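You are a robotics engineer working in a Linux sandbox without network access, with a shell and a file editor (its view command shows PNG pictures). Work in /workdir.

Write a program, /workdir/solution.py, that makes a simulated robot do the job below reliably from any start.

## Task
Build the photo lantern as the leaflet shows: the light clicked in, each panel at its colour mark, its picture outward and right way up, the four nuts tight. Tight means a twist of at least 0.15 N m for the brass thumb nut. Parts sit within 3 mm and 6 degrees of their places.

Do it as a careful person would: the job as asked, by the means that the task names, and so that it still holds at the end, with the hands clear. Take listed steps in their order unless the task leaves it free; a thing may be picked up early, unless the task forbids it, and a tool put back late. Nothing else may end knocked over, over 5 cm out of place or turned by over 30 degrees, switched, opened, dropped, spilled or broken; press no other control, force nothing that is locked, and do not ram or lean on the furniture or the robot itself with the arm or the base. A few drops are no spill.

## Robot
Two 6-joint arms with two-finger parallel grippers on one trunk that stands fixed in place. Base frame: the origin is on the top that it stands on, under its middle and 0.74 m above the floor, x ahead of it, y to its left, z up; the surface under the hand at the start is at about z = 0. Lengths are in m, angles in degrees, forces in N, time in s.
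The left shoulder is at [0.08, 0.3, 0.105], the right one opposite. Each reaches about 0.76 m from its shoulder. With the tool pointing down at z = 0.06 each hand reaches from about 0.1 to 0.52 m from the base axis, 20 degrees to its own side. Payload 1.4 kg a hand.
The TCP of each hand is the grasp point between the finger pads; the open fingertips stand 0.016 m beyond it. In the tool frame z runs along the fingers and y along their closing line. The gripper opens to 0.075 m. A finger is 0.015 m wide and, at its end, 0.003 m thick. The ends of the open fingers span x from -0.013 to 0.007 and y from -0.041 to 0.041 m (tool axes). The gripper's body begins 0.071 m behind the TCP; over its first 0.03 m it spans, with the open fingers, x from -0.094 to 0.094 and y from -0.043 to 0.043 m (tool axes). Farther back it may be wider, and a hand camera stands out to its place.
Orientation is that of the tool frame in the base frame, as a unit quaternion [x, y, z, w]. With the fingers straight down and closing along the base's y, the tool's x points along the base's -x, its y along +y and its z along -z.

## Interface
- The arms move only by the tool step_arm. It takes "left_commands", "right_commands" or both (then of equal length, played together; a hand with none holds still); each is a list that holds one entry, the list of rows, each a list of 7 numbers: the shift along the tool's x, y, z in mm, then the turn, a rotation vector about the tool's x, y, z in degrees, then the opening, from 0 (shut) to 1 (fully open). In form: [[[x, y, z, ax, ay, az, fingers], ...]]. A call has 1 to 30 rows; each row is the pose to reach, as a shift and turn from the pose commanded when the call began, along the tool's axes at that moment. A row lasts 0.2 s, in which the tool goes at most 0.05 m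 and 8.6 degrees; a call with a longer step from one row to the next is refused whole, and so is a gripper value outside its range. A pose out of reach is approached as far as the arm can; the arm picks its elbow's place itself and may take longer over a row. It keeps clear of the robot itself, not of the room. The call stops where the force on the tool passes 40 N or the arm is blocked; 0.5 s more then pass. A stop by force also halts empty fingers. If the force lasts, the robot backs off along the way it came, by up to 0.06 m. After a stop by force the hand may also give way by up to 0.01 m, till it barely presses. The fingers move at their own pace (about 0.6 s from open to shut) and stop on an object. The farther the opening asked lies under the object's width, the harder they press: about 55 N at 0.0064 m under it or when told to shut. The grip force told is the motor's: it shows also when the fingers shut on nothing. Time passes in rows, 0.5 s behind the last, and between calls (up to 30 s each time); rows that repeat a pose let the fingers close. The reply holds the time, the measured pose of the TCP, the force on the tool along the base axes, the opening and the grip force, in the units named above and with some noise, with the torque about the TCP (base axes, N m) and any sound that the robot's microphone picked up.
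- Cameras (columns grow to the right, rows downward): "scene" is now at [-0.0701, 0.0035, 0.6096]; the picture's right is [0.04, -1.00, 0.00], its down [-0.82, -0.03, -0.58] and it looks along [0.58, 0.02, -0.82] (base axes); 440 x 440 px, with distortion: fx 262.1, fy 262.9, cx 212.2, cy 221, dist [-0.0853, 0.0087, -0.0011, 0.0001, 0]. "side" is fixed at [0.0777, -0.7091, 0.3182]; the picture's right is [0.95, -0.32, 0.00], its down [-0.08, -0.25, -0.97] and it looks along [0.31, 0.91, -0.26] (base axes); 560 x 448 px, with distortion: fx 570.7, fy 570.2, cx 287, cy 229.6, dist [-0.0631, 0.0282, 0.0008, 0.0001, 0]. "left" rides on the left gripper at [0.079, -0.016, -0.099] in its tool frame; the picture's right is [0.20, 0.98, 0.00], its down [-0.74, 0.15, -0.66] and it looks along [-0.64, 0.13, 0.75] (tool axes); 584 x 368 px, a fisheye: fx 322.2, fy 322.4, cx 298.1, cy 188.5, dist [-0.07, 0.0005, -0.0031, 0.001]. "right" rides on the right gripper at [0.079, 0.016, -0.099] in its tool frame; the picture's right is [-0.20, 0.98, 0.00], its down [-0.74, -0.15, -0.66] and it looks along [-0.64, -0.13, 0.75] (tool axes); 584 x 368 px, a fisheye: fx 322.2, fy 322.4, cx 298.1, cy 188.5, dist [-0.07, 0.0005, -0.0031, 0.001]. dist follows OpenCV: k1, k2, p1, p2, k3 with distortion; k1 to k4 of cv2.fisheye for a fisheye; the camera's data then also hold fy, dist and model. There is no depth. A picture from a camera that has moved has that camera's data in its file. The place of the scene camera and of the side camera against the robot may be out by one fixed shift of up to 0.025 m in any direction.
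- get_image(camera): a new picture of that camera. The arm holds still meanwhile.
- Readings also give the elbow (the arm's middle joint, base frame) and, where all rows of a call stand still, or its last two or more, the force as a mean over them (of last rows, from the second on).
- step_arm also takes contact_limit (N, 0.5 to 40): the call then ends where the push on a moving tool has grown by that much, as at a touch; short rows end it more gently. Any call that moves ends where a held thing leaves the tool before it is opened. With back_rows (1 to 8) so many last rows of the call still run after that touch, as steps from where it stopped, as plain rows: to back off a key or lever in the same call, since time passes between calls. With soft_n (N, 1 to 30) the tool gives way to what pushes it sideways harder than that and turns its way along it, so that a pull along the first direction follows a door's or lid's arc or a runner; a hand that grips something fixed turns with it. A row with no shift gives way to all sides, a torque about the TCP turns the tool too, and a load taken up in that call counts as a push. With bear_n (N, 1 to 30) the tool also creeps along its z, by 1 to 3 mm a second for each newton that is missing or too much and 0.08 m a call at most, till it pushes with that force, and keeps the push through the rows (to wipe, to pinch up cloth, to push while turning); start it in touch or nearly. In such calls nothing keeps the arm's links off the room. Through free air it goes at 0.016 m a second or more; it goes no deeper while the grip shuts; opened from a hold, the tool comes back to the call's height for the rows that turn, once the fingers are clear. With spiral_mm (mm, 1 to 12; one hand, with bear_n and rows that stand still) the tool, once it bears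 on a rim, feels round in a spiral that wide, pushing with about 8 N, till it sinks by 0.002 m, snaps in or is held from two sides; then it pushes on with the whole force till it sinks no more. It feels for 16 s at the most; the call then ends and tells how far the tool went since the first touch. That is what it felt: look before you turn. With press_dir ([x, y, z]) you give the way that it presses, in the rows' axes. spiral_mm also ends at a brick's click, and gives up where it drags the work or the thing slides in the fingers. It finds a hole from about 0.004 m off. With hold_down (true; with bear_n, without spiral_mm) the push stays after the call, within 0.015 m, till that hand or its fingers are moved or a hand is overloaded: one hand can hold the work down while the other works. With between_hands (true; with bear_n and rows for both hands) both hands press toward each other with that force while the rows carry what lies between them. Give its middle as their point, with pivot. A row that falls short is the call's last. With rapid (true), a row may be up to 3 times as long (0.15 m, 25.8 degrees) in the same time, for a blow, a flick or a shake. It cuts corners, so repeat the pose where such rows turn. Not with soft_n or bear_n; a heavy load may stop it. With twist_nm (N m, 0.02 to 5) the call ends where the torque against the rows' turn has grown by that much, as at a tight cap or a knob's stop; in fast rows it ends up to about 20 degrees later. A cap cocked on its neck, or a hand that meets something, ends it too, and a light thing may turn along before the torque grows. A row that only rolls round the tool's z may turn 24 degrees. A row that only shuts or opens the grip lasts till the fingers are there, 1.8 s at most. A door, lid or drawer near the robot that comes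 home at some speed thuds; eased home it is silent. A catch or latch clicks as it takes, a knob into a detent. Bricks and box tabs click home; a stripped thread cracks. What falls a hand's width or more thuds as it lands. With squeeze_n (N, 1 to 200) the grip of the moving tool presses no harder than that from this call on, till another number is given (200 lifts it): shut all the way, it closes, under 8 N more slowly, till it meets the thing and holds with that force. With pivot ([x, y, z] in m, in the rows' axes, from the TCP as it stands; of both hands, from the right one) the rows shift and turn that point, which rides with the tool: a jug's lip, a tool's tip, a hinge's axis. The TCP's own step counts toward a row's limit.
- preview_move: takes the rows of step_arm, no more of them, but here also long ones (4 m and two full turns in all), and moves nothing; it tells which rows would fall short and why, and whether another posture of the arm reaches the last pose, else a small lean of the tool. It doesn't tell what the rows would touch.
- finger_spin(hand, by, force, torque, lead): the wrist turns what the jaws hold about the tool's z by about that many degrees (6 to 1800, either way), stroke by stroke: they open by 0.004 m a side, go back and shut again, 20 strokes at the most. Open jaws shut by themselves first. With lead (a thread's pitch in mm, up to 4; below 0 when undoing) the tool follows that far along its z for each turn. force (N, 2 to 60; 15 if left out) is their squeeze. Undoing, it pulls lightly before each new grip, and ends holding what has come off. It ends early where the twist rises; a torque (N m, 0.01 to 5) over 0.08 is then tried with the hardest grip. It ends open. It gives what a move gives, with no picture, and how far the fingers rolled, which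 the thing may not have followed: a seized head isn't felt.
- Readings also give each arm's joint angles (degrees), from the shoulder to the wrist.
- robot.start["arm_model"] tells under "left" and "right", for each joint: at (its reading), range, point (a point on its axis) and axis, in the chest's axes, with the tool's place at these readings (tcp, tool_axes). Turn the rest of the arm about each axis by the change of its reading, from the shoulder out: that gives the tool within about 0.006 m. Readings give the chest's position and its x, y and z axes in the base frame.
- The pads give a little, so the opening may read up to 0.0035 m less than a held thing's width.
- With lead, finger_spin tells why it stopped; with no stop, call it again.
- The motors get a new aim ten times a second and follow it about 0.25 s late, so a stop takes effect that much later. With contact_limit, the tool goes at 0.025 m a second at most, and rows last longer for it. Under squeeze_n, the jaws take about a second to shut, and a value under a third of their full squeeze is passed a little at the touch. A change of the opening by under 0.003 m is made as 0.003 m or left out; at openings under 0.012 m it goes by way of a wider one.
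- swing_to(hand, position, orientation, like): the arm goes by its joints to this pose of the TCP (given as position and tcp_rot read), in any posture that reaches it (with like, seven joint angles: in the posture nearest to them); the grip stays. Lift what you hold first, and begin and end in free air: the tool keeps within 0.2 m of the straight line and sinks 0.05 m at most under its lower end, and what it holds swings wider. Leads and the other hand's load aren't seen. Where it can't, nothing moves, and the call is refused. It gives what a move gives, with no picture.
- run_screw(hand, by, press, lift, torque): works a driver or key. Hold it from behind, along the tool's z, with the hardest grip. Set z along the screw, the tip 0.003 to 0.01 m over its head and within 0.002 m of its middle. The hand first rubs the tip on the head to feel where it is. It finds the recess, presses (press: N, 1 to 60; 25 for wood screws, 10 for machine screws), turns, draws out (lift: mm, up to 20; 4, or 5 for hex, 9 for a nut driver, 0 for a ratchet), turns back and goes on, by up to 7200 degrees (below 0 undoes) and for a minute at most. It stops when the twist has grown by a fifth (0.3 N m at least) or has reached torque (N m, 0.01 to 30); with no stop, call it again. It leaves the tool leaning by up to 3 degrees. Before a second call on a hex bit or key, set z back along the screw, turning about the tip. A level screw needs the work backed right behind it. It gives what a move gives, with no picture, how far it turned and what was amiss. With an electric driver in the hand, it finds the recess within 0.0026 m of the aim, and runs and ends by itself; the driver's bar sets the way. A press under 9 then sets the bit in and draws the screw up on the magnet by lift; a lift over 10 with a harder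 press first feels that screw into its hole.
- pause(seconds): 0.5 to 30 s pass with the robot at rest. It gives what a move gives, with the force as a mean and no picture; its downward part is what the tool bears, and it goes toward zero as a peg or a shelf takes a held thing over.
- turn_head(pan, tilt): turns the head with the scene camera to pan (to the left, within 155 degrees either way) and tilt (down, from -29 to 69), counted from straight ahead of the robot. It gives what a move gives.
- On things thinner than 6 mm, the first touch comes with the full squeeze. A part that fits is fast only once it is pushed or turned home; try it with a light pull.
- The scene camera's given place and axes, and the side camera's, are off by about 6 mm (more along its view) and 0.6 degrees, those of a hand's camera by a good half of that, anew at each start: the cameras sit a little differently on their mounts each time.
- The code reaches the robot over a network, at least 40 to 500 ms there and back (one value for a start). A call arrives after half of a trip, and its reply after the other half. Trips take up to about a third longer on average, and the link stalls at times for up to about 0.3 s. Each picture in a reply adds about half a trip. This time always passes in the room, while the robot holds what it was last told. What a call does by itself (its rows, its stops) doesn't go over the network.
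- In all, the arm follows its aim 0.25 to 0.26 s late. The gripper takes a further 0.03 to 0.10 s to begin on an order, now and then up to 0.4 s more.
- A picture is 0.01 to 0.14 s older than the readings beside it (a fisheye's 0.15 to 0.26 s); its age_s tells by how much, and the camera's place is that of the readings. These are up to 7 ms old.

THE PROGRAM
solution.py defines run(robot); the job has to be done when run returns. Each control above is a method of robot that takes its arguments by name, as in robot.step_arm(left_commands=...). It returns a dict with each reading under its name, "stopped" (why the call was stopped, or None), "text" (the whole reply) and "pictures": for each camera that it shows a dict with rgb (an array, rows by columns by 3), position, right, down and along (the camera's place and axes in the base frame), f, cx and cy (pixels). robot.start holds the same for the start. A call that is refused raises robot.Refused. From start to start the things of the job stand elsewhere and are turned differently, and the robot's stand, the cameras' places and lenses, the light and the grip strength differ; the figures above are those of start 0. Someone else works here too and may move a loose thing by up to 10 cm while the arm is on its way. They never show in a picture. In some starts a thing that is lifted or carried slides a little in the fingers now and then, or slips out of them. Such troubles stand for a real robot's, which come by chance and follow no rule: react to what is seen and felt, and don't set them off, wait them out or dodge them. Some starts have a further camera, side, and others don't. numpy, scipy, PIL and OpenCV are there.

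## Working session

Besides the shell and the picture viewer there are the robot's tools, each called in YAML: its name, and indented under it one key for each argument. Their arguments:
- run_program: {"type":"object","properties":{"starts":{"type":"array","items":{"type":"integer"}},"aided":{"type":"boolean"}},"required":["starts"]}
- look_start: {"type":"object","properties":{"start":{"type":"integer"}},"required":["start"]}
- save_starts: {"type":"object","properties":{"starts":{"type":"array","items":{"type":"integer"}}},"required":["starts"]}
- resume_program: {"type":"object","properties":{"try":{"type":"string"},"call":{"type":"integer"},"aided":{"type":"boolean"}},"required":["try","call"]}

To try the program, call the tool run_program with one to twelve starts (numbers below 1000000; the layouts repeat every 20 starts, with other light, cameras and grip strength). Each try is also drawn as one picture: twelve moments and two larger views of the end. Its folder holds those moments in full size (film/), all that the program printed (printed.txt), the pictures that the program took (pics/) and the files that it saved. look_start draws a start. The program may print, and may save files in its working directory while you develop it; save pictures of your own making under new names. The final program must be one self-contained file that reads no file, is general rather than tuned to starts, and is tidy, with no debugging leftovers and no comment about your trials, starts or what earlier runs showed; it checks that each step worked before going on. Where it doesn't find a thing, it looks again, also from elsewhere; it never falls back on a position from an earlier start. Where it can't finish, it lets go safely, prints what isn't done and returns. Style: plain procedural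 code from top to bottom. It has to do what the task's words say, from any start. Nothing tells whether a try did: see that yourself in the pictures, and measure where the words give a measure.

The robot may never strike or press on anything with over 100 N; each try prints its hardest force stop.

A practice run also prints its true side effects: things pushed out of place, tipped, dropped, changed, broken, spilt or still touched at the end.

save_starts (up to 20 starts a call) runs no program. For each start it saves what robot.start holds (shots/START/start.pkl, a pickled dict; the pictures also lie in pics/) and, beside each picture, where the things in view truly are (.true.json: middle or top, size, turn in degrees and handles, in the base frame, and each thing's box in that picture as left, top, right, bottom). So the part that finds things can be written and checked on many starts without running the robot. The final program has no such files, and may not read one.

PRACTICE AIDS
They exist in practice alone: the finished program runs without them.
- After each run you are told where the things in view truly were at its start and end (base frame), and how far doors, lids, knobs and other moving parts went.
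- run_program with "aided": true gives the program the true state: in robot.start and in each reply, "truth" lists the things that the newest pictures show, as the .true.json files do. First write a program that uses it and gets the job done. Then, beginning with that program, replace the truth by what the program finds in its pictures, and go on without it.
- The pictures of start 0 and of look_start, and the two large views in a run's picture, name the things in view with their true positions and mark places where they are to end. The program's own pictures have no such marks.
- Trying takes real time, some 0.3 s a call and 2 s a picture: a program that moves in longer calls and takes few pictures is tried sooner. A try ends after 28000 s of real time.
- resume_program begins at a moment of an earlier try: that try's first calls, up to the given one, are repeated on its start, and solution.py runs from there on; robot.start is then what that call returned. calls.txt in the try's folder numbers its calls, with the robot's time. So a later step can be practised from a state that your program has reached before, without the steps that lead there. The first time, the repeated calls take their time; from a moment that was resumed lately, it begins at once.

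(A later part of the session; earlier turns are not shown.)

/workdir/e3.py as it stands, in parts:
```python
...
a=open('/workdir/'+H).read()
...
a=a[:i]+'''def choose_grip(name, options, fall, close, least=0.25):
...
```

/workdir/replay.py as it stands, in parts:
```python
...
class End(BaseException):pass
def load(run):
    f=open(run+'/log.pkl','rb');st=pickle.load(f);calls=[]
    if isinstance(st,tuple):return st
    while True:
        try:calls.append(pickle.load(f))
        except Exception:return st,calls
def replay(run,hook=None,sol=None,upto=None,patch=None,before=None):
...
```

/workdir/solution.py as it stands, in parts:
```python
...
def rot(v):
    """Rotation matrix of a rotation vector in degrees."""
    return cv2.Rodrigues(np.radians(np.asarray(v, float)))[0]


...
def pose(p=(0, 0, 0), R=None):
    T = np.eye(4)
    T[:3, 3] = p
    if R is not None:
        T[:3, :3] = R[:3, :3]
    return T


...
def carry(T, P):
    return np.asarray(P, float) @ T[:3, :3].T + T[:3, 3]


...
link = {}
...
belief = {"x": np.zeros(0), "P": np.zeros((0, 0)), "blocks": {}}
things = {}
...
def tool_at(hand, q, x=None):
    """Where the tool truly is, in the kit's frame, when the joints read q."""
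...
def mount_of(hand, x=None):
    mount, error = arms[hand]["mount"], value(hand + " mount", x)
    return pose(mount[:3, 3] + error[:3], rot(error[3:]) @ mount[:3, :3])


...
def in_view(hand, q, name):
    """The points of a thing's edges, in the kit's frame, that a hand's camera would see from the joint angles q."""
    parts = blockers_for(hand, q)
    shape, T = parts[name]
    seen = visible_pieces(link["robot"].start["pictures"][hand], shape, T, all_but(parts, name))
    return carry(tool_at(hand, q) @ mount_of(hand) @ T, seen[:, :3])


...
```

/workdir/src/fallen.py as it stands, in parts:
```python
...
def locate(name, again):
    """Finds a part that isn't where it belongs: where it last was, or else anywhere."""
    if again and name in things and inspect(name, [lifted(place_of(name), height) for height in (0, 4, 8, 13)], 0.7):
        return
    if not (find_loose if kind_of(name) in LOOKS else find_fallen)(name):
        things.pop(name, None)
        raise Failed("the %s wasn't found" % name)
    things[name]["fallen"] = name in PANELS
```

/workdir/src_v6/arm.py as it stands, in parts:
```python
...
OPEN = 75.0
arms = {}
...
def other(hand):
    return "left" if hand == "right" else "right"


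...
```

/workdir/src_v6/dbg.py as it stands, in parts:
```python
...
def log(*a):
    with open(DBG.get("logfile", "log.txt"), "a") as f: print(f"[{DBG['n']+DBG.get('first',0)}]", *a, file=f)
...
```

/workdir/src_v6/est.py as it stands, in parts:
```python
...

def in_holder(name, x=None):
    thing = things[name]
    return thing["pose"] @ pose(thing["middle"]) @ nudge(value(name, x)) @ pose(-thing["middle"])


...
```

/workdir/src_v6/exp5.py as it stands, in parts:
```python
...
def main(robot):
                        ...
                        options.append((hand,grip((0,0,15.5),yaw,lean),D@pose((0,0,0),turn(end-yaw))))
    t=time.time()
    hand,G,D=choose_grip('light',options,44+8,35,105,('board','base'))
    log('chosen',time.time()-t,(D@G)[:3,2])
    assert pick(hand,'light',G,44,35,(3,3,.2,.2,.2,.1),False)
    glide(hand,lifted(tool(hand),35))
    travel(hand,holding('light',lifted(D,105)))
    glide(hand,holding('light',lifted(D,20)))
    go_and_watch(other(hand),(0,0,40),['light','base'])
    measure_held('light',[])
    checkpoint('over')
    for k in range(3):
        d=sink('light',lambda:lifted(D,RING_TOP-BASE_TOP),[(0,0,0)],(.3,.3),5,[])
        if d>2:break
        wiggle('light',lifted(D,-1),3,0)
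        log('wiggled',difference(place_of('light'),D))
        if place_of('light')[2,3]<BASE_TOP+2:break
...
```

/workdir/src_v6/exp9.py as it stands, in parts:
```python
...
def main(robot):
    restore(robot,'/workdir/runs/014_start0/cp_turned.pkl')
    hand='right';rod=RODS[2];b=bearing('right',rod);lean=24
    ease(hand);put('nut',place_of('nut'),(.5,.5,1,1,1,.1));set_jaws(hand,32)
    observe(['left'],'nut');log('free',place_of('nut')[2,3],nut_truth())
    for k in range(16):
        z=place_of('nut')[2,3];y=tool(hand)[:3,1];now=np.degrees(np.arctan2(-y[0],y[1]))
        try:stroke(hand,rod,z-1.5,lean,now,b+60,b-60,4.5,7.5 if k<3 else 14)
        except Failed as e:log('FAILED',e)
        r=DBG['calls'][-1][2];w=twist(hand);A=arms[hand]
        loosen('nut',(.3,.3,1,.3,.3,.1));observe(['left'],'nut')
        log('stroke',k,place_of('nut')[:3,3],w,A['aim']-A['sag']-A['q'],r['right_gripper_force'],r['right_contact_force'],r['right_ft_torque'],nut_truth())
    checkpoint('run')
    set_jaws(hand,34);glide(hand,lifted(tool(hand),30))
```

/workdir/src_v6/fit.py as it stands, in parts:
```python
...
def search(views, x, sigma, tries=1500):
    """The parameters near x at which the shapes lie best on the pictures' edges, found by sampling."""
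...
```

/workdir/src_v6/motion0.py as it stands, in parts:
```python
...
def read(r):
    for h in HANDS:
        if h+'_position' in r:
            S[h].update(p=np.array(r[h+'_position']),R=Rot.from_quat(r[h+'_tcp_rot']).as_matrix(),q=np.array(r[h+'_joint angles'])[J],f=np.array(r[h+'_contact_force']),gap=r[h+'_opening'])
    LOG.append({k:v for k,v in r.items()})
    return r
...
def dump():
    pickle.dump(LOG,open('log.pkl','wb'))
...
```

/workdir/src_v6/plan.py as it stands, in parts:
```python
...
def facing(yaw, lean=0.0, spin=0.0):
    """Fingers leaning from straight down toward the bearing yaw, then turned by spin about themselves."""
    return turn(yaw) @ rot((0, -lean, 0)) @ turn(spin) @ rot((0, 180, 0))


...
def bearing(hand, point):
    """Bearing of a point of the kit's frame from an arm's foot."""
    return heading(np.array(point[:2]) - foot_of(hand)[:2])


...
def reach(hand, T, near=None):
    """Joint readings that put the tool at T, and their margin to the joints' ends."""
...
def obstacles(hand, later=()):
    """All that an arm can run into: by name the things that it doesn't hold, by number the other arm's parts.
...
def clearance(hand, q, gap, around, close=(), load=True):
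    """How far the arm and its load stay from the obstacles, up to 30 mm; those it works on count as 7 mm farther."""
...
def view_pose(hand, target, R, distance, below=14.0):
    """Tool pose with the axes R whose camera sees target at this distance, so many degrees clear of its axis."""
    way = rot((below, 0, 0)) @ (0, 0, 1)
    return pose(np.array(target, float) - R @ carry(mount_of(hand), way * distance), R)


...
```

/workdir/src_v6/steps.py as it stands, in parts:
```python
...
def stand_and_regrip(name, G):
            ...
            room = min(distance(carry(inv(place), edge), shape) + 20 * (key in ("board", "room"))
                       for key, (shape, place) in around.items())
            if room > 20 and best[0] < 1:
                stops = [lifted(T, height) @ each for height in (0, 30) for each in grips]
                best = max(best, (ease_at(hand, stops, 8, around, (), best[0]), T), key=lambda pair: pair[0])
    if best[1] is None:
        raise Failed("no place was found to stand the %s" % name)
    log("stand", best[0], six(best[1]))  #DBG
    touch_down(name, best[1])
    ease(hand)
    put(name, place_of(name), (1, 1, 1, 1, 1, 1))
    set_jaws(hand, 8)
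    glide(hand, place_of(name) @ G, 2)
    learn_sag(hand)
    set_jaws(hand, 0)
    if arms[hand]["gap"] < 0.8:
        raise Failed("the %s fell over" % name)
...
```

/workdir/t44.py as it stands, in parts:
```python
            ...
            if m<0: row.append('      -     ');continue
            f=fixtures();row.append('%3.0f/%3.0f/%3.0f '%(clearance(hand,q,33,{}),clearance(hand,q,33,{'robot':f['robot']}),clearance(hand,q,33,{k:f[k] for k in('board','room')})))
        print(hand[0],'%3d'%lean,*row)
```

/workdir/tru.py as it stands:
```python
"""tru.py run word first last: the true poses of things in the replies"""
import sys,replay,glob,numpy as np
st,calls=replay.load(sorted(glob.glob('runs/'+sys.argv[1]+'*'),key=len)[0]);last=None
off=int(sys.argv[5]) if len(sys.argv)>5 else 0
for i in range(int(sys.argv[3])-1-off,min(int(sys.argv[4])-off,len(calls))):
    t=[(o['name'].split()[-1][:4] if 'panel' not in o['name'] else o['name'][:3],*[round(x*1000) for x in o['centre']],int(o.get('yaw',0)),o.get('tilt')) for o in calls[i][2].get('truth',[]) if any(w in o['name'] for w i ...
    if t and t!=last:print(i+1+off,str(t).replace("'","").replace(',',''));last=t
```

```bash
cd /workdir && grep -E "home" runs/026_start112/log.txt | awk -F'[][]' '$2>=270 && $2<=314' | cut -c1-70 | head -36; python3 - <<'E'
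from replay import *
st,calls=load('runs/026_start112')
np.set_printoptions(suppress=True,linewidth=200,precision=2)
print(np.array(st['arm_model']['right']['range']).tolist())
for i in list(range(267,292)):
    k,kw,r=calls[i]
    if k=='step_arm' and 'right_commands' in kw: print(i+1,len(kw['right_commands'][0]),np.array(r['right_joint angles']),np.array(r['right_contact_force']), np.array(kw['right_commands'][0][-1][:6]))
E
```

```text
[271]    home 0 [1.63 1.18 1.64 1.18] z 5.0
[274]    home 1 [ 1.31 -1.98  1.23 -1.98] z 8.0
[275]    home 2 [1.21 0.45 1.16 0.45] z 3.4
[276]    home 3 [-0.34 -1.9  -0.24 -1.9 ] z 0.0
[277]    home 4 [-1.4  -1.82 -1.64 -1.82] z 1.8
[278]    home 5 [ 1.12 -0.4   0.96 -0.4 ] z 6.2
[279]    home 6 [1.43 0.93 1.44 0.93] z 4.0
[280]    home 7 [ 1.16 -0.68  1.01 -0.68] z 4.9
[281]    home 8 [0.76 1.81 1.1  1.81] z 0.5
[282]    home 9 [ 0.95 -0.01  0.72 -0.01] z 2.7
[283]    home 10 [0.87 0.35 0.73 0.35] z 3.9
[284]    home 11 [ 0.91 -0.19  0.86 -0.19] z 3.4
[285]    home 12 [1.5  1.65 1.99 1.65] z 3.6
[286]    home 13 [ 1.12 -1.    1.05 -1.  ] z 7.2
[287]    home 14 [1.06 0.02 0.92 0.02] z 5.2
[288]    home 15 [-2.02 -2.13 -2.15 -2.13] z 2.5
[289]    home 16 [-3.63 -0.17 -3.52 -0.17] z 2.8
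[290]    home 17 [-0.43 -1.89 -0.76 -1.88] z 4.8
[293]    home 0 [-5.13 -0.71 -5.03 -0.71] z 2.2
[297]    home 1 [1.42 0.96 2.06 0.96] z 4.4
[298]    home 2 [1.52 0.36 1.55 0.36] z 4.2
[299]    home 3 [ 1.89 -0.02  1.93 -0.02] z 2.9
[300]    home 4 [ 1.31 -0.41  1.33 -0.41] z 4.3
[301]    home 5 [1.42 0.14 1.44 0.14] z 4.9
[302]    home 6 [1.27 0.11 1.17 0.11] z 5.2
[303]    home 7 [1.29 0.46 1.34 0.46] z 2.5
[304]    home 8 [ 0.94 -0.3   0.77 -0.29] z 3.3
[305]    home 9 [ 0.68 -0.12  0.36 -0.12] z 2.6
[306]    home 10 [0.94 1.04 1.11 1.04] z 2.3
[307]    home 11 [ 0.68 -0.09  0.61 -0.09] z 3.6
[308]    home 12 [1.33 1.45 1.75 1.46] z 2.8
[309]    home 13 [ 0.93 -1.7   0.47 -1.69] z 4.9
[310]    home 14 [0.96 0.66 1.05 0.66] z 1.8
[311]    home 15 [1.02 0.28 1.28 0.28] z 3.8
[312]    home 16 [ 0.78 -1.12  0.36 -1.12] z 6.1
[313]    home 17 [1.11 0.65 1.25 0.65] z 2.6
[[-148.0, 173.0], [-88.0, 118.0], [0.0, 0.0], [2.0, 175.0], [-88.0, 88.0], [2.0, 178.0], [-118.0, 118.0]]
268 23 [ 68.3  45.2   0.   26.8  83.5 132.9  60. ] [ 0.1 -1.4 -1.3] [-112.63  156.46    5.79   13.82    0.16   11.34]
271 9 [ 69.1  37.1   0.   45.6  71.4 134.8  61.5] [ 0.  -1.4 -0.3] [12.12 -3.02  9.98 -0.21 -1.51  1.06]
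272 9 [ 68.9  37.1   0.   45.1  71.5 134.9  61.2] [-0.3  1.5  1.1] [-0.97 -1.06  0.58  0.17  0.01 -0.15]
275 9 [ 68.9  38.1   0.   44.2  72.4 134.4  61.5] [-0.6  1.4  0.5] [ 2.88 -0.39  2.11  0.38  0.42 -0.41]
276 9 [ 68.8  37.4   0.   46.3  70.7 135.1  60.9] [-0.5  1.7  1.5] [-0.14 -0.37  0.02  0.02 -0.11 -0.03]
277 9 [ 68.8  38.5   0.   43.9  72.8 135.   61.3] [-0.9 -1.  -0.8] [-0.03 -0.04 -0.61 -0.01  0.11  0.05]
278 9 [ 69.   37.6   0.   44.5  72.1 134.7  61.5] [ 0.1  0.  -0.6] [-0.12  0.39 -0.73 -0.21  0.04  0.17]
279 9 [ 69.   37.4   0.   45.3  71.7 134.6  61.5] [-0.4  0.   0. ] [ 1.    0.2   0.13 -0.01  0.08 -0.15]
280 9 [ 69.   38.    0.   44.1  72.4 134.7  61.5] [-0.8  0.1  0.3] [-0.57 -0.57  0.49  0.1  -0.   -0.01]
281 9 [ 69.1  37.8   0.   45.3  71.7 134.3  61.3] [-0.5  0.1 -0.2] [ 0.64 -0.01  0.03 -0.    0.03 -0.1 ]
282 9 [ 69.1  37.5   0.   45.5  71.5 134.8  61.6] [-0.4  0.6  0.2] [-0.6  -0.09 -0.41  0.   -0.1   0.04]
283 9 [ 69.1  37.6   0.   45.   71.9 134.7  61.5] [-0.2 -1.1 -1.5] [-0.16 -0.02 -0.44 -0.03  0.04 -0.07]
284 9 [ 69.1  37.8   0.   44.8  72.  134.6  61.4] [-0.5 -0.3 -0.9] [ 0.03 -0.24  0.52  0.07  0.03 -0.06]
285 9 [ 68.9  37.4   0.   45.2  71.6 134.1  61.1] [-0.2 -0.2 -1.2] [ 0.2  -0.01 -0.25 -0.02  0.01 -0.05]
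286 9 [ 68.9  37.2   0.   45.   71.7 134.6  61.3] [0.8 1.1 0.4] [-0.95 -0.86  0.68  0.19 -0.1   0.1 ]
287 9 [ 68.9  37.4   0.   45.   71.8 134.6  61.5] [-0.7  0.6  0.4] [ 1.01  0.07  0.33  0.08  0.07 -0.16]
288 9 [ 68.7  37.5   0.   45.4  71.7 134.9  61. ] [ 0.3  0.  -0.1] [ 0.21 -0.19  0.42  0.08  0.01 -0.1 ]
289 9 [ 68.9  37.9   0.   44.7  72.8 135.1  61. ] [0.7 2.5 1.3] [ 0.12  0.32 -0.45 -0.07  0.05  0.02]
290 9 [ 68.8  37.6   0.   45.   71.9 135.2  61.4] [0.2 0.2 0.6] [-0.14  0.44  0.12 -0.07 -0.05  0.15]
291 6 [ 68.8  38.2   0.   45.   72.1 135.1  60.9] [ 0.6 -0.5  1.1] [ 6.79  1.14  6.56  0.71  0.39 -0.8 ]
292 3 [ 68.7  40.1   0.   39.5  76.3 134.8  60.8] [ 0.1 -2.1 -1.6] [-11.56   0.68 -11.48  -0.83  -0.15   0.67]
```

```bash
cd /workdir && python3 - <<'E'
import glob,re,numpy as np
for d in sorted(glob.glob('runs/02[46]_*')):
    L=open(d+'/log.txt').read().split('\n'); cur=None; out=[]; n=0
    for l in L:
        m=re.search(r'\] grip (\w+)( \d)? \S+ (\w)',l)
        if m: cur=m[1][:2]+m[3]
        m=re.search(r'home (\d+)',l)
        if m: n=int(m[1])
        if 'depth' in l and n: out.append(f'{cur}{n}'); n=0
    print(d[5:], 'ret',sum('retake' in l for l in L),' '.join(out[:19]))
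E
grep retake runs/026_start112/log.txt | cut -c1-22 | tr '\n' ' ' | sed 's/ \+retake//g'
```

```text
024_start100 ret 102 lil3 pol3 pol2 pol5 pol3 par2 par8 pal8 par4 rol3 nur6 nur2 nul2 nul2
024_start101 ret 67 lil2 pol2 pol3 pol2 pol3 par3 par4 pal5 par5 rol2 nur3 nur5 nur4
024_start102 ret 136 lil2 pol2 pol4 pol2 pol2 par8 par6 pal2 par7 rol2 nul5 nur4 nur3 nur3
024_start103 ret 73 lil2 pol2 pol2 pol2 pol2 par5 par4 pal4 par5 rol3 nur4 nur3 nul4 nur2
024_start104 ret 70 lil4 pol3 pol3 pol2 pol4 par2 par6 pal3 par2 rol3 nur3 nur2 nur6 nur3
024_start105 ret 110 lir3 pol4 pol2 pol2 pol3 par3 par2 pal3 par4 rol2 nur3 nur2 nur4 nur2
024_start106 ret 91 lil2 pol2 pol3 pol2 pol3 par6 par2 pal2 par11 rol2 nur2 nur3 nur4 nur4
024_start107 ret 94 lil7 pol2 pol4 pol3 pol2 par5 par2 pal2 par3 rol2 nur2 nur2 nur2 nul2
024_start108 ret 94 lil5 pol3 pol2 pol2 pol2 par3 par4 pal2 par3 rol2 nul2 nur7 nul2 nur4
024_start109 ret 145 lil6 pol3 pol4 pol3 pol3 par3 par5 pal3 par4 rol3 nul2 nur4 nur4 nur9 nur4 nur3 nur6 nur3 nur3
024_start110 ret 75 lil3 pol3 pol2 pol5 pol2 par2 par4 par5 pal3 par3 rol2 nur6 nur3 nur4 nur5 nur2 nur3 nur2 nur2
024_start111 ret 72 lil4 pol3 pol2 pol5 pol3 par6 par9 pal3 par3 rol2 nur2 nur5 nur3 nur2
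026_start112 ret 22 lil3 pol2 pol2 pol4 pol2 par17 par17 par16 par17 par13
026_start113 ret 13 lir3 pol3
026_start114 ret 72 lil2 pol2 pol4 pol2 pol5 par10 par4 pal5 par4 rol2 nur5 nur3 nur4 nur2
026_start115 ret 78 lir2 pol3 pol2 pol3 pol2 par4 par3 pal2 par3 rol3 nur5 nur3 nur4 nur3 nur2
026_start116 ret 60 lil2 pol3 pol2 pol5 pol5 par3 par5 pal5 par8 rol3 nur6 nur5 nur3 nur4
026_start117 ret 75 lir3 pol2 pol2 pol3 pol2 par5 par3 pal4 par7 rol3 nur3 nur3 nur3 nur3
026_start118 ret 57 lil5 pol2 pol3 pol4 pol2 par4 par6 pal3 par7 rol3 nur3 nur3 nur2 nur3 nur2
026_start119 ret 77 lil3 pol2 pol4 pol3 pol9 pol7 pol15 par4 par9 pal6 par2 rol4 nur2 nur2 nur2 nur2
026_start120 ret 103 lil2 pol4 pol4 pol2 pol4 par4 par2 pal3 par2 rol2 nur4 nur4 nur2 nur2 nur2
026_start121 ret 78 lil2 pol2 pol2 pol2 pol4 par2 par3 pal4 par2 rol2 nur2 nur3 nur3 nur2 nur2 nur2 nur3
026_start123 ret 70 lil2 pol3 pol2 pol2 pol3 par3 par4 pal3 par4 rol3 nur3 nur2 nur2 nur3
026_start125 ret 25 lir2 pol3 pol3 pol2 pol2
[21] 1.09913 [25] 1.75497 [34] 0.84136 [63] 1.52284 [68] 1.42961 [84] 1.41399 [105] 1.3533 [110] 1.3547 [121] 1.1490 [142] 1.5628 [147] 1.4699 [158] 1.3866 [183] 1.4457 [188] 1.4992 [201] 1.3407 [222] 1.4510 [227] 1.4175 [238] 1.2382 [247] 1.7728 [252] 1.5561 [295] 0.8010 [319] 0.9343 
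```

```bash
cd /workdir && python3 - <<'E'
import glob,re,numpy as np
for d in sorted(glob.glob('runs/02[1246]_*')):
    L=open(d+'/log.txt').read().split('\n'); out=[]; last=None; cur=None
    for l in L:
        m=re.search(r'\] grip (\w+)( \d)? \S+ (\w)',l)
        if m: cur=(m[1]+(m[2] or '')); last=None
        m=re.search(r'sight (\w+) '+str(cur)+' (ok|BAD)',l)
        if m: last=m[1]
        if re.search(r'home 1 ',l) and cur and (last is None or len(last)<2) and cur not in out: out.append(cur)
    if out: print(d[5:],out)
E
awk -F'[][]' '$2>=264 && $2<=275' runs/026_start112/log.txt | cut -c1-140
```

```text
[265]    held at [-0.43 -2.46  8.73] gap 2.0 [ 0.   -0.15 -0.01]
[266]    route right [0, 4, 6] 0.12 0
[270]    sight r board ok 1.00 18 z2=0.0 [-0.1  0.  -0.1  0.   0.  -0. ]
[270]    sight r post 2 ok 0.68 15 z2=0.5 [-0.1  0.3  0.4  0.   0.  -0. ]
[270]    sight r panel 0 ok 0.93 37 z2=7.1 [-0.4  1.6  1.1 -2.8  0.8  0.7]
[270]    sight r panel 0 ok 0.93 38 z2=3.3 [-0.4  1.9  1.1 -3.2  0.8  0.7]
[271]    home 0 [1.63 1.18 1.64 1.18] z 5.0
[274]    sight r post 2 BAD 0.45 10 z2=0.3 [-0.  -0.2  0.2  0.   0.  -0. ]
[274]    sight r panel 0 ok 0.88 37 z2=0.1 [-0.1 -0.2 -0.  -0.2  0.   0. ]
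[274]    sight r panel 0 ok 0.88 37 z2=0.0 [-0.1 -0.3 -0.1 -0.2  0.   0. ]
[274]    home 1 [ 1.31 -1.98  1.23 -1.98] z 8.0
[275]    home 2 [1.21 0.45 1.16 0.45] z 3.4Traceback (most recent call last):
  File "<stdin>", line 3, in <module>
NotADirectoryError: [Errno 20] Not a directory: 'runs/021_solution.py/log.txt'
```

```bash
cd /workdir && python3 - <<'E'
import glob,re,numpy as np
for d in sorted(glob.glob('runs/02[1246]_start*')):
    L=open(d+'/log.txt').read().split('\n'); out=[]; last=None; cur=None
    for l in L:
        m=re.search(r'\] grip (\w+)( \d)? \S+ (\w)',l)
        if m: cur=(m[1]+(m[2] or '')); last=None
        m=re.search(r'sight (\w+) '+str(cur)+' (ok|BAD)',l)
        if m: last=m[1]
        if re.search(r'home 1 ',l) and cur and (last is None or len(last)<2) and cur not in out: out.append(cur)
    if out: print(d[5:],out)
E
cat > t80.py <<'E'
import sys
from replay import *
np.set_printoptions(suppress=True,linewidth=200,precision=1)
run,upto=sys.argv[1],int(sys.argv[2])
def patch(g):
    old=g['go_and_watch']
    def gw(hand,target,names,later=(),distances=(170, 205, 240, 280, 330)):
        if g['DBG']['n']>=upto:
            pickle.dump((dict(faces=g['faces'],loose=g['loose'],arms=g['arms'],belief=g['belief'],things=g['things'],link={k:v for k,v in g['link'].items() if k!='robot'}),(hand,target,names,later)),open('/workdir/gw.pkl','wb')); raise End()
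        return old(hand,target,names,later,distances)
    g['go_and_watch']=gw
g=replay(run,patch=patch)
c,(hand,target,names,later)=pickle.load(open('gw.pkl','rb'))
globals().update({k:v for k,v in g.items() if not k.startswith('__')})
around=obstacles(hand,later); print(hand,target,arms[hand]['q'],arms[other(hand)]['q'])
for yaw in bearing(hand,target)+np.array([0,30,-30,60,-60,90,-90]):
    for lean in (14,28,42,55,66):
        row=[]
        for distance in (170,205,240,280,330):
            q,m=reach(hand,view_pose(hand,target,facing(yaw,lean),distance,12))
            row.append('   -   ' if m<2 else '%3.0f/%3.0f'%(m,clearance(hand,q,OPEN,around)))
        if any('/' in r for r in row): print('%4.0f %2d'%(yaw,lean),*row)
E
OMP_NUM_THREADS=1 python3 t80.py runs/026_start112 268
```

```text
021_start25 ['nut 3']
024_start102 ['panel 0']
024_start108 ['panel 0']
024_start109 ['panel 0']
026_start112 ['panel 0']
026_start121 ['panel 0']
left [ -0.15  45.13 123.07] [-36.82 -17.42  89.5   77.21  95.1   -0.4 ] [ 68.28  45.24  26.81  83.49 132.85  60.03]
 -32 14  16/-75  10/-73   4/-74    -       -   
 -32 28  33/-69  27/-69  20/-72  13/-68   2/-52
 -32 42  49/-73  43/-69  35/-72  27/-54  13/ -9
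 -32 55  36/-72  35/-69  31/-56  24/-20    -   
 -32 66  23/-72  21/-56  16/-31   9/-57    -   
  -2 14  13/-65   7/-65    -       -       -   
  -2 28  27/-69  20/-72  13/-72   4/-73    -   
  -2 42  40/-72  32/-72  22/-74  11/-67    -   
  -2 55  41/-70  36/-65  28/-63  12/-28    -   
  -2 66  29/-72  23/-56  19/-33   9/-19    -   
 -62 14  14/-64   8/-69    -       -       -   
 -62 28  28/-68  22/-66  15/-74   6/-70    -   
 -62 42  42/-56  34/-72  25/-64  13/-36    -   
 -62 55  43/-57  43/-70  32/-40  12/ -2    -   
 -62 66  31/-63  31/-42  28/-15   7/ 15    -   
  28 14   7/-61    -       -       -       -   
  28 28  12/-73   5/-69    -       -       -   
  28 42  15/-73   6/-74    -       -       -   
  28 55  14/-70   4/-72    -       -       -   
  28 66   9/-74    -       -       -       -   
 -92 14   8/-65    -       -       -       -   
 -92 28  15/-54   7/-57    -       -       -   
 -92 42  19/-53  10/-51    -       -       -   
 -92 55  19/-49   8/-27    -       -       -   
 -92 66  16/-34    -       -       -       -   
```

```bash
cd /workdir && cat > t81.py <<'E'
import sys,traceback
from replay import *
np.set_printoptions(suppress=True,linewidth=200,precision=1)
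def patch(g):
    old=g['regroup']
    def rg(name):
        print(''.join(traceback.format_exc().split('\n')[-14:]).replace('/workdir/runs/','')[-900:]); h=g['holder'](name)
        print(g['six'](g['in_holder'](name)), g['six'](g['place_of'](name)), g['arms'][h]['q'],g['six'](g['inv'](g['in_holder'](name)))); rg.n+=1
        if rg.n>1: raise End()
        old(name)
    rg.n=0; g['regroup']=rg
replay(sys.argv[1],patch=patch)
E
OMP_NUM_THREADS=1 python3 t81.py runs/026_start112 | tail -2; python3 tru.py 026_start112 blue 355 388 | awk 'NR%3==0'; OMP_NUM_THREADS=1 RAW=1 python3 sv.py runs/026_start112 p 270 297 400 4
```

```text
    bring(name, on_base(goal), entry, posts)    ~~~~~^^^^^^^^^^^^^^^^^^^^^^^^^^^^^^^^^^^  File "026_start112/solution.py", line 2041, in bring    glide(hand, holding(name, lifted(goal, height + CARRY)), 7)    ~~~~~^^^^^^^^^^^^^^^^^^^^^^^^^^^^^^^^^^^^^^^^^^^^^^^^^^^^^^  File "026_start112/solution.py", line 1186, in glide    follow(hand, straight_path(hand, T, step), jaws)                 ~~~~~~~~~~~~~^^^^^^^^^^^^^^^  File "026_start112/solution.py", line 1179, in straight_path    q = need(hand, pose(T0[:3, 3] + way[:3] * k / n, rot(way[3:] * k / n) @ T0[:3, :3]), q)  File "026_start112/solution.py", line 1115, in need    raise Failed("a pose is out of the %s arm's reach" % hand)Failed: a pose is out of the right arm's reach
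[  51.96   -1.07   55.95 -100.12  -98.62   42.98] [  0.89  45.6  125.35  -3.43  -3.69  89.95] [ 69.29  39.7   39.99  75.5  134.87  61.76] [  0.33   5.57  76.16 100.12  98.62 -42.98]
358 [(blu 324 127 160 179 2)]
362 [(blu 325 121 166 179 2)]
367 [(blu 322 127 163 180 3)]
370 [(blu 323 127 162 179 2)]
373 [(blu 324 127 160 180 2)]
376 [(blu 323 127 162 180 2)]
380 [(blu 324 127 158 180 3)]
383 [(blu 335 130 134 -168 50)]
12
```

View /workdir/view/a.png

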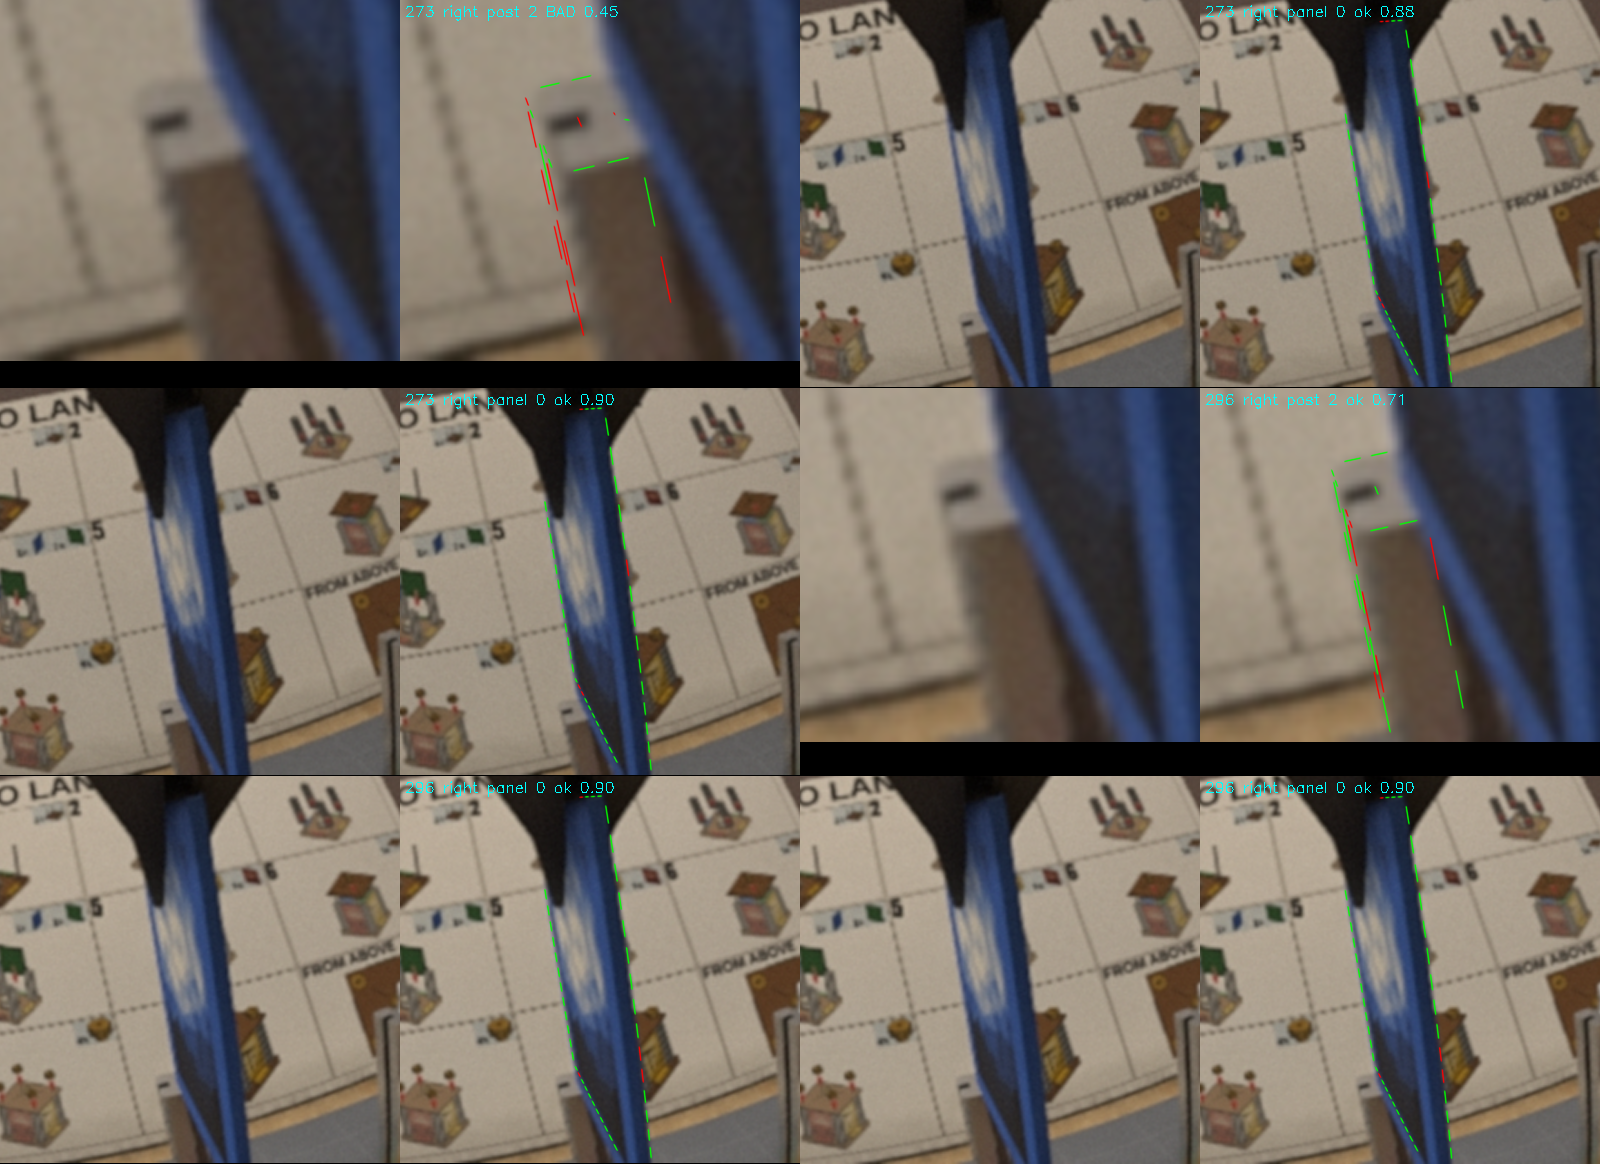

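```bash
cd /workdir && grep -n "view_pose\|go_and_watch" src/{plan,find,seek,fallen,hold,right,steps,nuts,job}.py | cut -c1-190; cat > t82.py <<'E'
import sys,pickle,numpy as np,time
exec(open('solution.py').read().split("main = run")[0])
c,(hand,target,names,later)=pickle.load(open('gw.pkl','rb'))
arms.update(c['arms']);belief.update(c['belief']);things.update(c['things']);link.update(c['link'])
class R: start=pickle.load(open('shots/12/start.pkl','rb'))
link['robot']=R
around=obstacles(hand,later)
def vp(hand, target, R, distance, below, aside):
    way = rot((below, aside, 0)) @ (0, 0, 1)
    return pose(np.array(target, float) - R @ carry(mount_of(hand), way * distance), R)
for aside in (20,-20,33,-33):
  for yaw in bearing(hand,target)+np.array([0,30,-30,60,-60]):
    for lean in (14,28,42,55,66):
        for distance in (170,205,240,280,330):
            q,m=reach(hand,vp(hand,target,facing(yaw,lean),distance,12,aside))
            if m>2 and clearance(hand,q,OPEN,around)>16: print(aside,round(yaw),lean,distance,round(m),round(clearance(hand,q,OPEN,around)),[len(in_view(hand,q,n)) for n in names],(tool_at(hand,q)@mount_of(hand))[:3,3].round()); break
E
OMP_NUM_THREADS=1 python3 t82.py
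```

```text
src/plan.py:228:def view_pose(hand, target, R, distance, below=14.0):
src/plan.py:242:def go_and_watch(hand, target, names, later=(), distances=(170, 205, 240, 280, 330)):
src/plan.py:249:                q, margin = reach(hand, view_pose(hand, target, facing(yaw, lean), distance, 12))
src/find.py:90:        T = view_pose(hand, (0, 0, 26), facing(ahead + yaw * side, lean, spin * side), distance, 20)
src/seek.py:147:        if not go_and_watch(hand, target, [name], (), np.array([135, 165, 205, 255, 315]) + shape["radius"]):
src/seek.py:173:            travel(hand, view_pose(hand, target, facing(bearing(hand, target) + aside, lean), away), OPEN)
src/hold.py:180:    go_and_watch(other(hand), goal[:3, 3] + (0, 0, height + 10), [name, *others], later)
src/right.py:44:        go_and_watch(other(hand), carry(place_of(name), MIDDLE[:3, 3]), [name])
src/steps.py:22:            go_and_watch(hand, carry(on_base(goal), 1.7 * middle), [name])
src/steps.py:44:    go_and_watch(other(hand), (0, 0, 45), [name, "base"])
src/nuts.py:113:    go_and_watch(other(hand), np.array([*rod, height + 8]), [name, "roof"], later)Traceback (most recent call last):
  File "/workdir/t82.py", line 16, in <module>
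    if m>2 and clearance(hand,q,OPEN,around)>16: print(aside,round(yaw),lean,distance,round(m),round(clearance(hand,q,OPEN,around)),[len(in_view(hand,q,n)) for n in names],(tool_at(hand,q)@mount_of(hand))[:3,3].round()); break
               ~~~~~~~~~^^^^^^^^^^^^^^^^^^^^
  File "<string>", line 1152, in clearance
TypeError: 'int' object is not callable
```

```bash
cd /workdir && sed -i 's/for distance in/for dd in/; s/facing(yaw,lean),distance,12/facing(yaw,lean),dd,12/; s/lean,distance,round/lean,dd,round/' t82.py && OMP_NUM_THREADS=1 python3 t82.py
```

```text
-20 -62 42 330 4 30 [49, 90, 89] [-74. 353. 215.]
-20 -62 55 280 23 24 [74, 89, 90] [-68. 316. 141.]
-20 -62 66 280 22 30 [43, 74, 74] [-67. 315.  89.]
-20 -92 66 205 7 26 [35, 82, 55] [ 56. 241.  98.]
-33 -32 28 330 10 30 [58, 89, 90] [-140.  308.  266.]
-33 -32 42 330 21 30 [60, 89, 89] [-163.  322.  200.]
-33 -32 55 280 38 19 [58, 114, 83] [-145.  285.  132.]
-33 -32 66 280 24 27 [58, 100, 70] [-143.  283.   84.]
-33 -62 28 280 10 28 [59, 89, 90] [  9. 297. 245.]
-33 -62 42 240 30 19 [53, 89, 86] [ -2. 279. 179.]
-33 -62 55 240 40 30 [55, 89, 81] [ -5. 285. 131.]
-33 -62 66 205 32 21 [49, 60, 55] [ -3. 248.  94.]
-33 -92 42 240 3 17 [52, 90, 88] [115. 248. 179.]
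-33 -92 55 240 4 30 [52, 86, 86] [116. 255. 131.]
-33 -92 66 205 11 18 [47, 55, 59] [ 99. 223.  94.]
```

```bash
cd /workdir && cat > t83.py <<'E'
import sys,traceback
from replay import *
np.set_printoptions(suppress=True,linewidth=200,precision=1)
def patch(g):
    old=g['touch_down']
    def td(name,goal):
        try: old(name,goal)
        except g['Failed'] as e:
            print(g['six'](goal),e,[f.name for f in traceback.extract_tb(e.__traceback__)]); raise
    g['touch_down']=td
replay(sys.argv[1],patch=patch)
E
OMP_NUM_THREADS=1 python3 t83.py runs/026_start112 | tail -4; cat src/right.py
```

```text
Stopped: a pose is out of the right arm's reach. Not done: the blue panel, the green panel, the yellow panel, the red panel, the roof, nut 1, nut 2, nut 3, nut 4.
# ---------------------------------------------------------------- bringing a fallen panel the right way up

MIDDLE = pose((0, 0, PANEL_HEIGHT / 2))
# The four ways in which a panel fills the same outline.
FLIPS = [MIDDLE @ pose(R=rot(half_turn)) @ inv(MIDDLE) for half_turn in 180 * np.eye(4, 3)]


def edge_grips(edges, depth, tip=0.0):
    """Grips so deep over these edges of a panel (0 is its top, 2 its foot), with the fingers tipped out of its plane."""
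    return [MIDDLE @ pose(R=rot((90 * k, 0, 0)))
            @ pose((0, along, (PANEL_HEIGHT / 2, 38.4)[k % 2] - depth), facing(yaw, lean) @ rot((tip, 0, 0))) @ pose(-PAD)
            for lean in (0, 25, -25, 50, -50) for along in (0, 24, -24) for k in edges for yaw in (90, -90)
            if along * lean * yaw <= 0]


def pick_by_edge(name):
    """Takes a fallen panel by an edge that stands free; it swings square to the fingers as it is lifted."""
    start = place_of(name)
    options = [(hand, G, lifted(start, 30)) for tip in (0, 15, -15, 30, -30, 45, -45) for G in edge_grips(range(4), 9, tip)
               if (start @ G)[2, 2] < -0.45 and (start @ G)[2, 1] * tip >= 0 for hand in nearest_hands(start[:3, 3])]
    hand, G, _ = choose_grip(name, options, 20, GROUND, 0.45)
    pick(hand, name, G)


def meeting_point(height):
    return carry(from_robot(), (280, 0, height))


def likeness(name, pic, T, blockers):
    """How much the face of a panel at T in a camera looks as it did in its stand, up to 1."""
    uv, shown = face_in(pic, T, blockers)
    pattern = pattern_of(pic, uv)
    return max([0.0] + [np.corrcoef(pattern[shown & known], before[shown & known])[0, 1]
                        for before, known in faces[name] if (shown & known).sum() > 300])


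def orient(name):
    """Shows the held panel's faces to the other hand's camera, and learns where its picture's top is."""
    hand, spot = holder(name), meeting_point(190)
    scores = np.zeros(len(FLIPS))
    for lean, spin in product((80, 65), (90, -90)):
        rest(other(hand))
        travel(hand, pose(spot, facing(bearing(hand, spot), lean, spin)) @ pose((0, 0, -40)))
        go_and_watch(other(hand), carry(place_of(name), MIDDLE[:3, 3]), [name])
        measure_held(name)
        pic, parts = look(other(hand)), blockers_for(other(hand))
        scores = np.maximum(scores, [likeness(name, pic, parts[name][1] @ flip, all_but(parts, name)) for flip in FLIPS])
        log("orient", scores)  #DBG
        if scores.max() > max(0.5, np.sort(scores)[-2] + 0.15):
            X = in_holder(name) @ FLIPS[scores.argmax()]
            return put(name, X, along_axes(X, SLIDE / 7), hand, middle=carry(inv(X), PAD))
    raise Failed("the picture on the %s wasn't recognised" % name)


def hand_over(name, grips):
    """Passes the held panel to the other hand, which takes it with one of these grips; False if it can't."""
    giver, spot = holder(name), meeting_point(250)
    taker, around = other(giver), fixtures()
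    poses = np.array([pose(spot, R) @ inv(MIDDLE) for R in Rotation.random(2500, random_state=0).as_matrix()])
    ahead = {hand: facing(bearing(hand, spot), 60)[:, 2] for hand in HANDS}
    best = (0.4, None)
    for G in grips:
        comfort = np.minimum((poses @ G)[:, :3, 2] @ ahead[taker], poses[:, :3, :3] @ in_holder(name)[2, :3] @ ahead[giver])
        for T in poses[np.argsort(-comfort)[:25]]:
            held = holding(name, T)
            score = ease_at(giver, [held, held @ pose((0, 0, -35))], 17, around, (), best[0])
            if score > best[0]:
                both = {**around, **dict(enumerate(arm_parts(giver, reach(giver, held)[0], 17)))}
                score = min(score, ease_at(taker, [T @ G, T @ G @ pose((0, 0, -35))], 17, both, (), best[0]))
            if score > best[0]:
                best = (score, (G, T))
        if best[0] >= 1:
            break
    log("hand over", giver, best[0], best[1] and six(best[1][1]))  #DBG
    if best[1] is None:
        return False
    rest(taker)
    travel(giver, holding(name, best[1][1]))
    check_hold(name)
    pick(taker, name, best[1][0])
    return True


def right_panel(name, goal, fall, close):
    """Picks a fallen panel up, and passes it from hand to hand until one holds it as its slots need."""
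    if not holder(name):
        pick_by_edge(name)
    orient(name)
    for _ in range(4):
        taker, around = other(holder(name)), fixtures()
        grips = [grip((0, 0, PANEL_HEIGHT - 16), yaw, lean) for lean in (30, 36, 42, 48, 55) for yaw in (90, -90)]
        grips = [G for G in grips if ease_at(taker, [lifted(goal @ G, z) for z in (0, fall / 2, fall)], 15, around, close, 0.25) > 0.25]
        if hand_over(name, grips):
            things[name]["fallen"] = False
            return
        if not hand_over(name, edge_grips((2, 1, 3), 14)):
            break
    raise Failed("the %s couldn't be turned the right way up" % name)
```

```bash
cd /workdir && cat src/exp12.py; echo ----; cat src/exp22.py; echo ----; cat ds.sh; python3 tru.py 026_start113 post 146 153; python3 tru.py 026_start125 blue 258 277; grep -h "LOST" runs/0{1[5-9],2[0-9]}_start*/log.txt | awk '{print $3}' | sort | uniq -c; ls runs | sed 's/_.*//' | uniq -c | tail -14 | tr '\n' ' '
```

```text
def after_tight(name):
    if name=='nut 3' and not DBG.get('again'):
        DBG['again']=1; log('AGAIN',nut_truth()); rest('left'); tighten('nut 0',RODS[0])
----
# drop tests
import sys
_follow=follow
def follow(hand, path, jaws=None):
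    load=load_of(hand); rng=DBG['rng']
    if load and len(path)>6 and sys._getframe(1).f_code.co_name=='travel' and sys._getframe(2).f_code.co_name in('bring','fit_light') and kind_of(load[0]) in DBG['drops'] and load[0] not in DBG.setdefault('dropped',[]):
        DBG['dropped'].append(load[0]); k=int(rng.uniform(.0,.9)*len(path))+1
        _follow(hand,path[:k],jaws); log('DROP',load[0],six(place_of(load[0])))
        set_jaws(hand,things[load[0]]['width']+6); set_jaws(hand,things[load[0]]['width']+6); set_jaws(hand,0)
        raise Failed('dropped')
    _follow(hand,path,jaws)
_insist=insist
def insist(name,goal,fit):
    try: _insist(name,goal,fit); log('RESULT',name,'ok')
    except Failed as e:
        log('RESULT',name,'failed',e); stand_down(); things.pop(name,None)
        if name not in NUTS and 'post' not in DBG['drops'] and kind_of(name) not in DBG['drops'] or name=='roof': raise
_main=main
def main(robot):
    h=int(robot.start['pictures']['scene']['rgb'].sum())%9973
    DBG['rng']=np.random.default_rng(h); DBG['drops']=MODES[h%len(MODES)]; log('MODE',DBG['drops']); _main(robot)
MODES=[('light','post')]
def dev_steps(steps): return steps[1:9] if 'panel' in DBG['drops'] else steps if 'nut' in DBG['drops'] else steps[:5]
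----
#!/bin/bash
# ds.sh NNN : digest of drop tests
for d in $(ls -d runs/$1_* | sort -V); do echo "== ${d#runs/}"; grep -E "FAILED|RESULT|DROP|orient|hand over|bad gap|Error|\] grip |inspect" $d/log.txt | awk '/DROP/{on=1} on||/FAILED|failed|Error/{print} /RESULT/{on=0}' | sed -E "s/(\.[0-9]{2})[0-9]+/\1/g; s/ +/ /g; s/fingers.*//; s/; the commanded.*//; s/stopped in row.*hand\): //; s/DROP (\w+).*/DROP \1/; s/(hand over \w+ \S+).*/\1/; s/^\S+ inspect \w+ (. )?[0-9]+ \[(\S+).*/i\2/; s/.*FAILED dropped//; s/(the )?(panel|post|nut) [0-9] ?//g; s/grip /g/; s/FAILED/F/; s/(RESULT failed).*/\1/" | grep . | cut -c1-70 | tr '\n' '|' | sed -E 's/(RESULT [^|]*)\|/\1\n/g; s/\[([0-9]+)\] /\1 /g'; echo; done
146 [(post 407 180 56 -90 0) (post 345 180 56 -90 0) (post 407 250 56 -90 0) (post 328 -15 68 180 0)]
147 [(post 407 180 56 -90 0) (post 344 181 82 -90 0) (post 407 250 56 -90 0) (post 328 -15 68 180 0)]
149 [(post 407 180 56 -90 0) (post 365 74 24 19 90) (post 407 250 56 -90 0) (post 328 -15 68 180 0)]
258 [(blu 375 -122 54 -90 2)]
259 [(blu 376 -122 54 -90 2)]
260 [(blu 375 -122 80 -90 2)]
262 [(blu 356 -121 26 -90 90)]
      8 light
      4 nut
     26 panel
     16 post
      2 013       2 014       1 015       6 016       6 017       1 018      12 019       4 020      13 021       6 022       8 023      12 024       4 025      12 026 
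```

```bash
cd /workdir && python3 - <<'E'
from replay import *
import cv2
ims=[]
for run in ('026_start113','026_start125'):
    st,calls=load('runs/'+run)
    p=[c[2]['pictures']['scene']['rgb'] for c in calls if c[0]=='get_image' and c[1]['camera']=='scene'][-1]
    ims.append(cv2.resize(p[90:330,80:400],None,fx=2.4,fy=2.4,interpolation=cv2.INTER_CUBIC))
cv2.imwrite('view/a.png',np.hstack(ims)[...,::-1])
E
```

```text
(no output)
```

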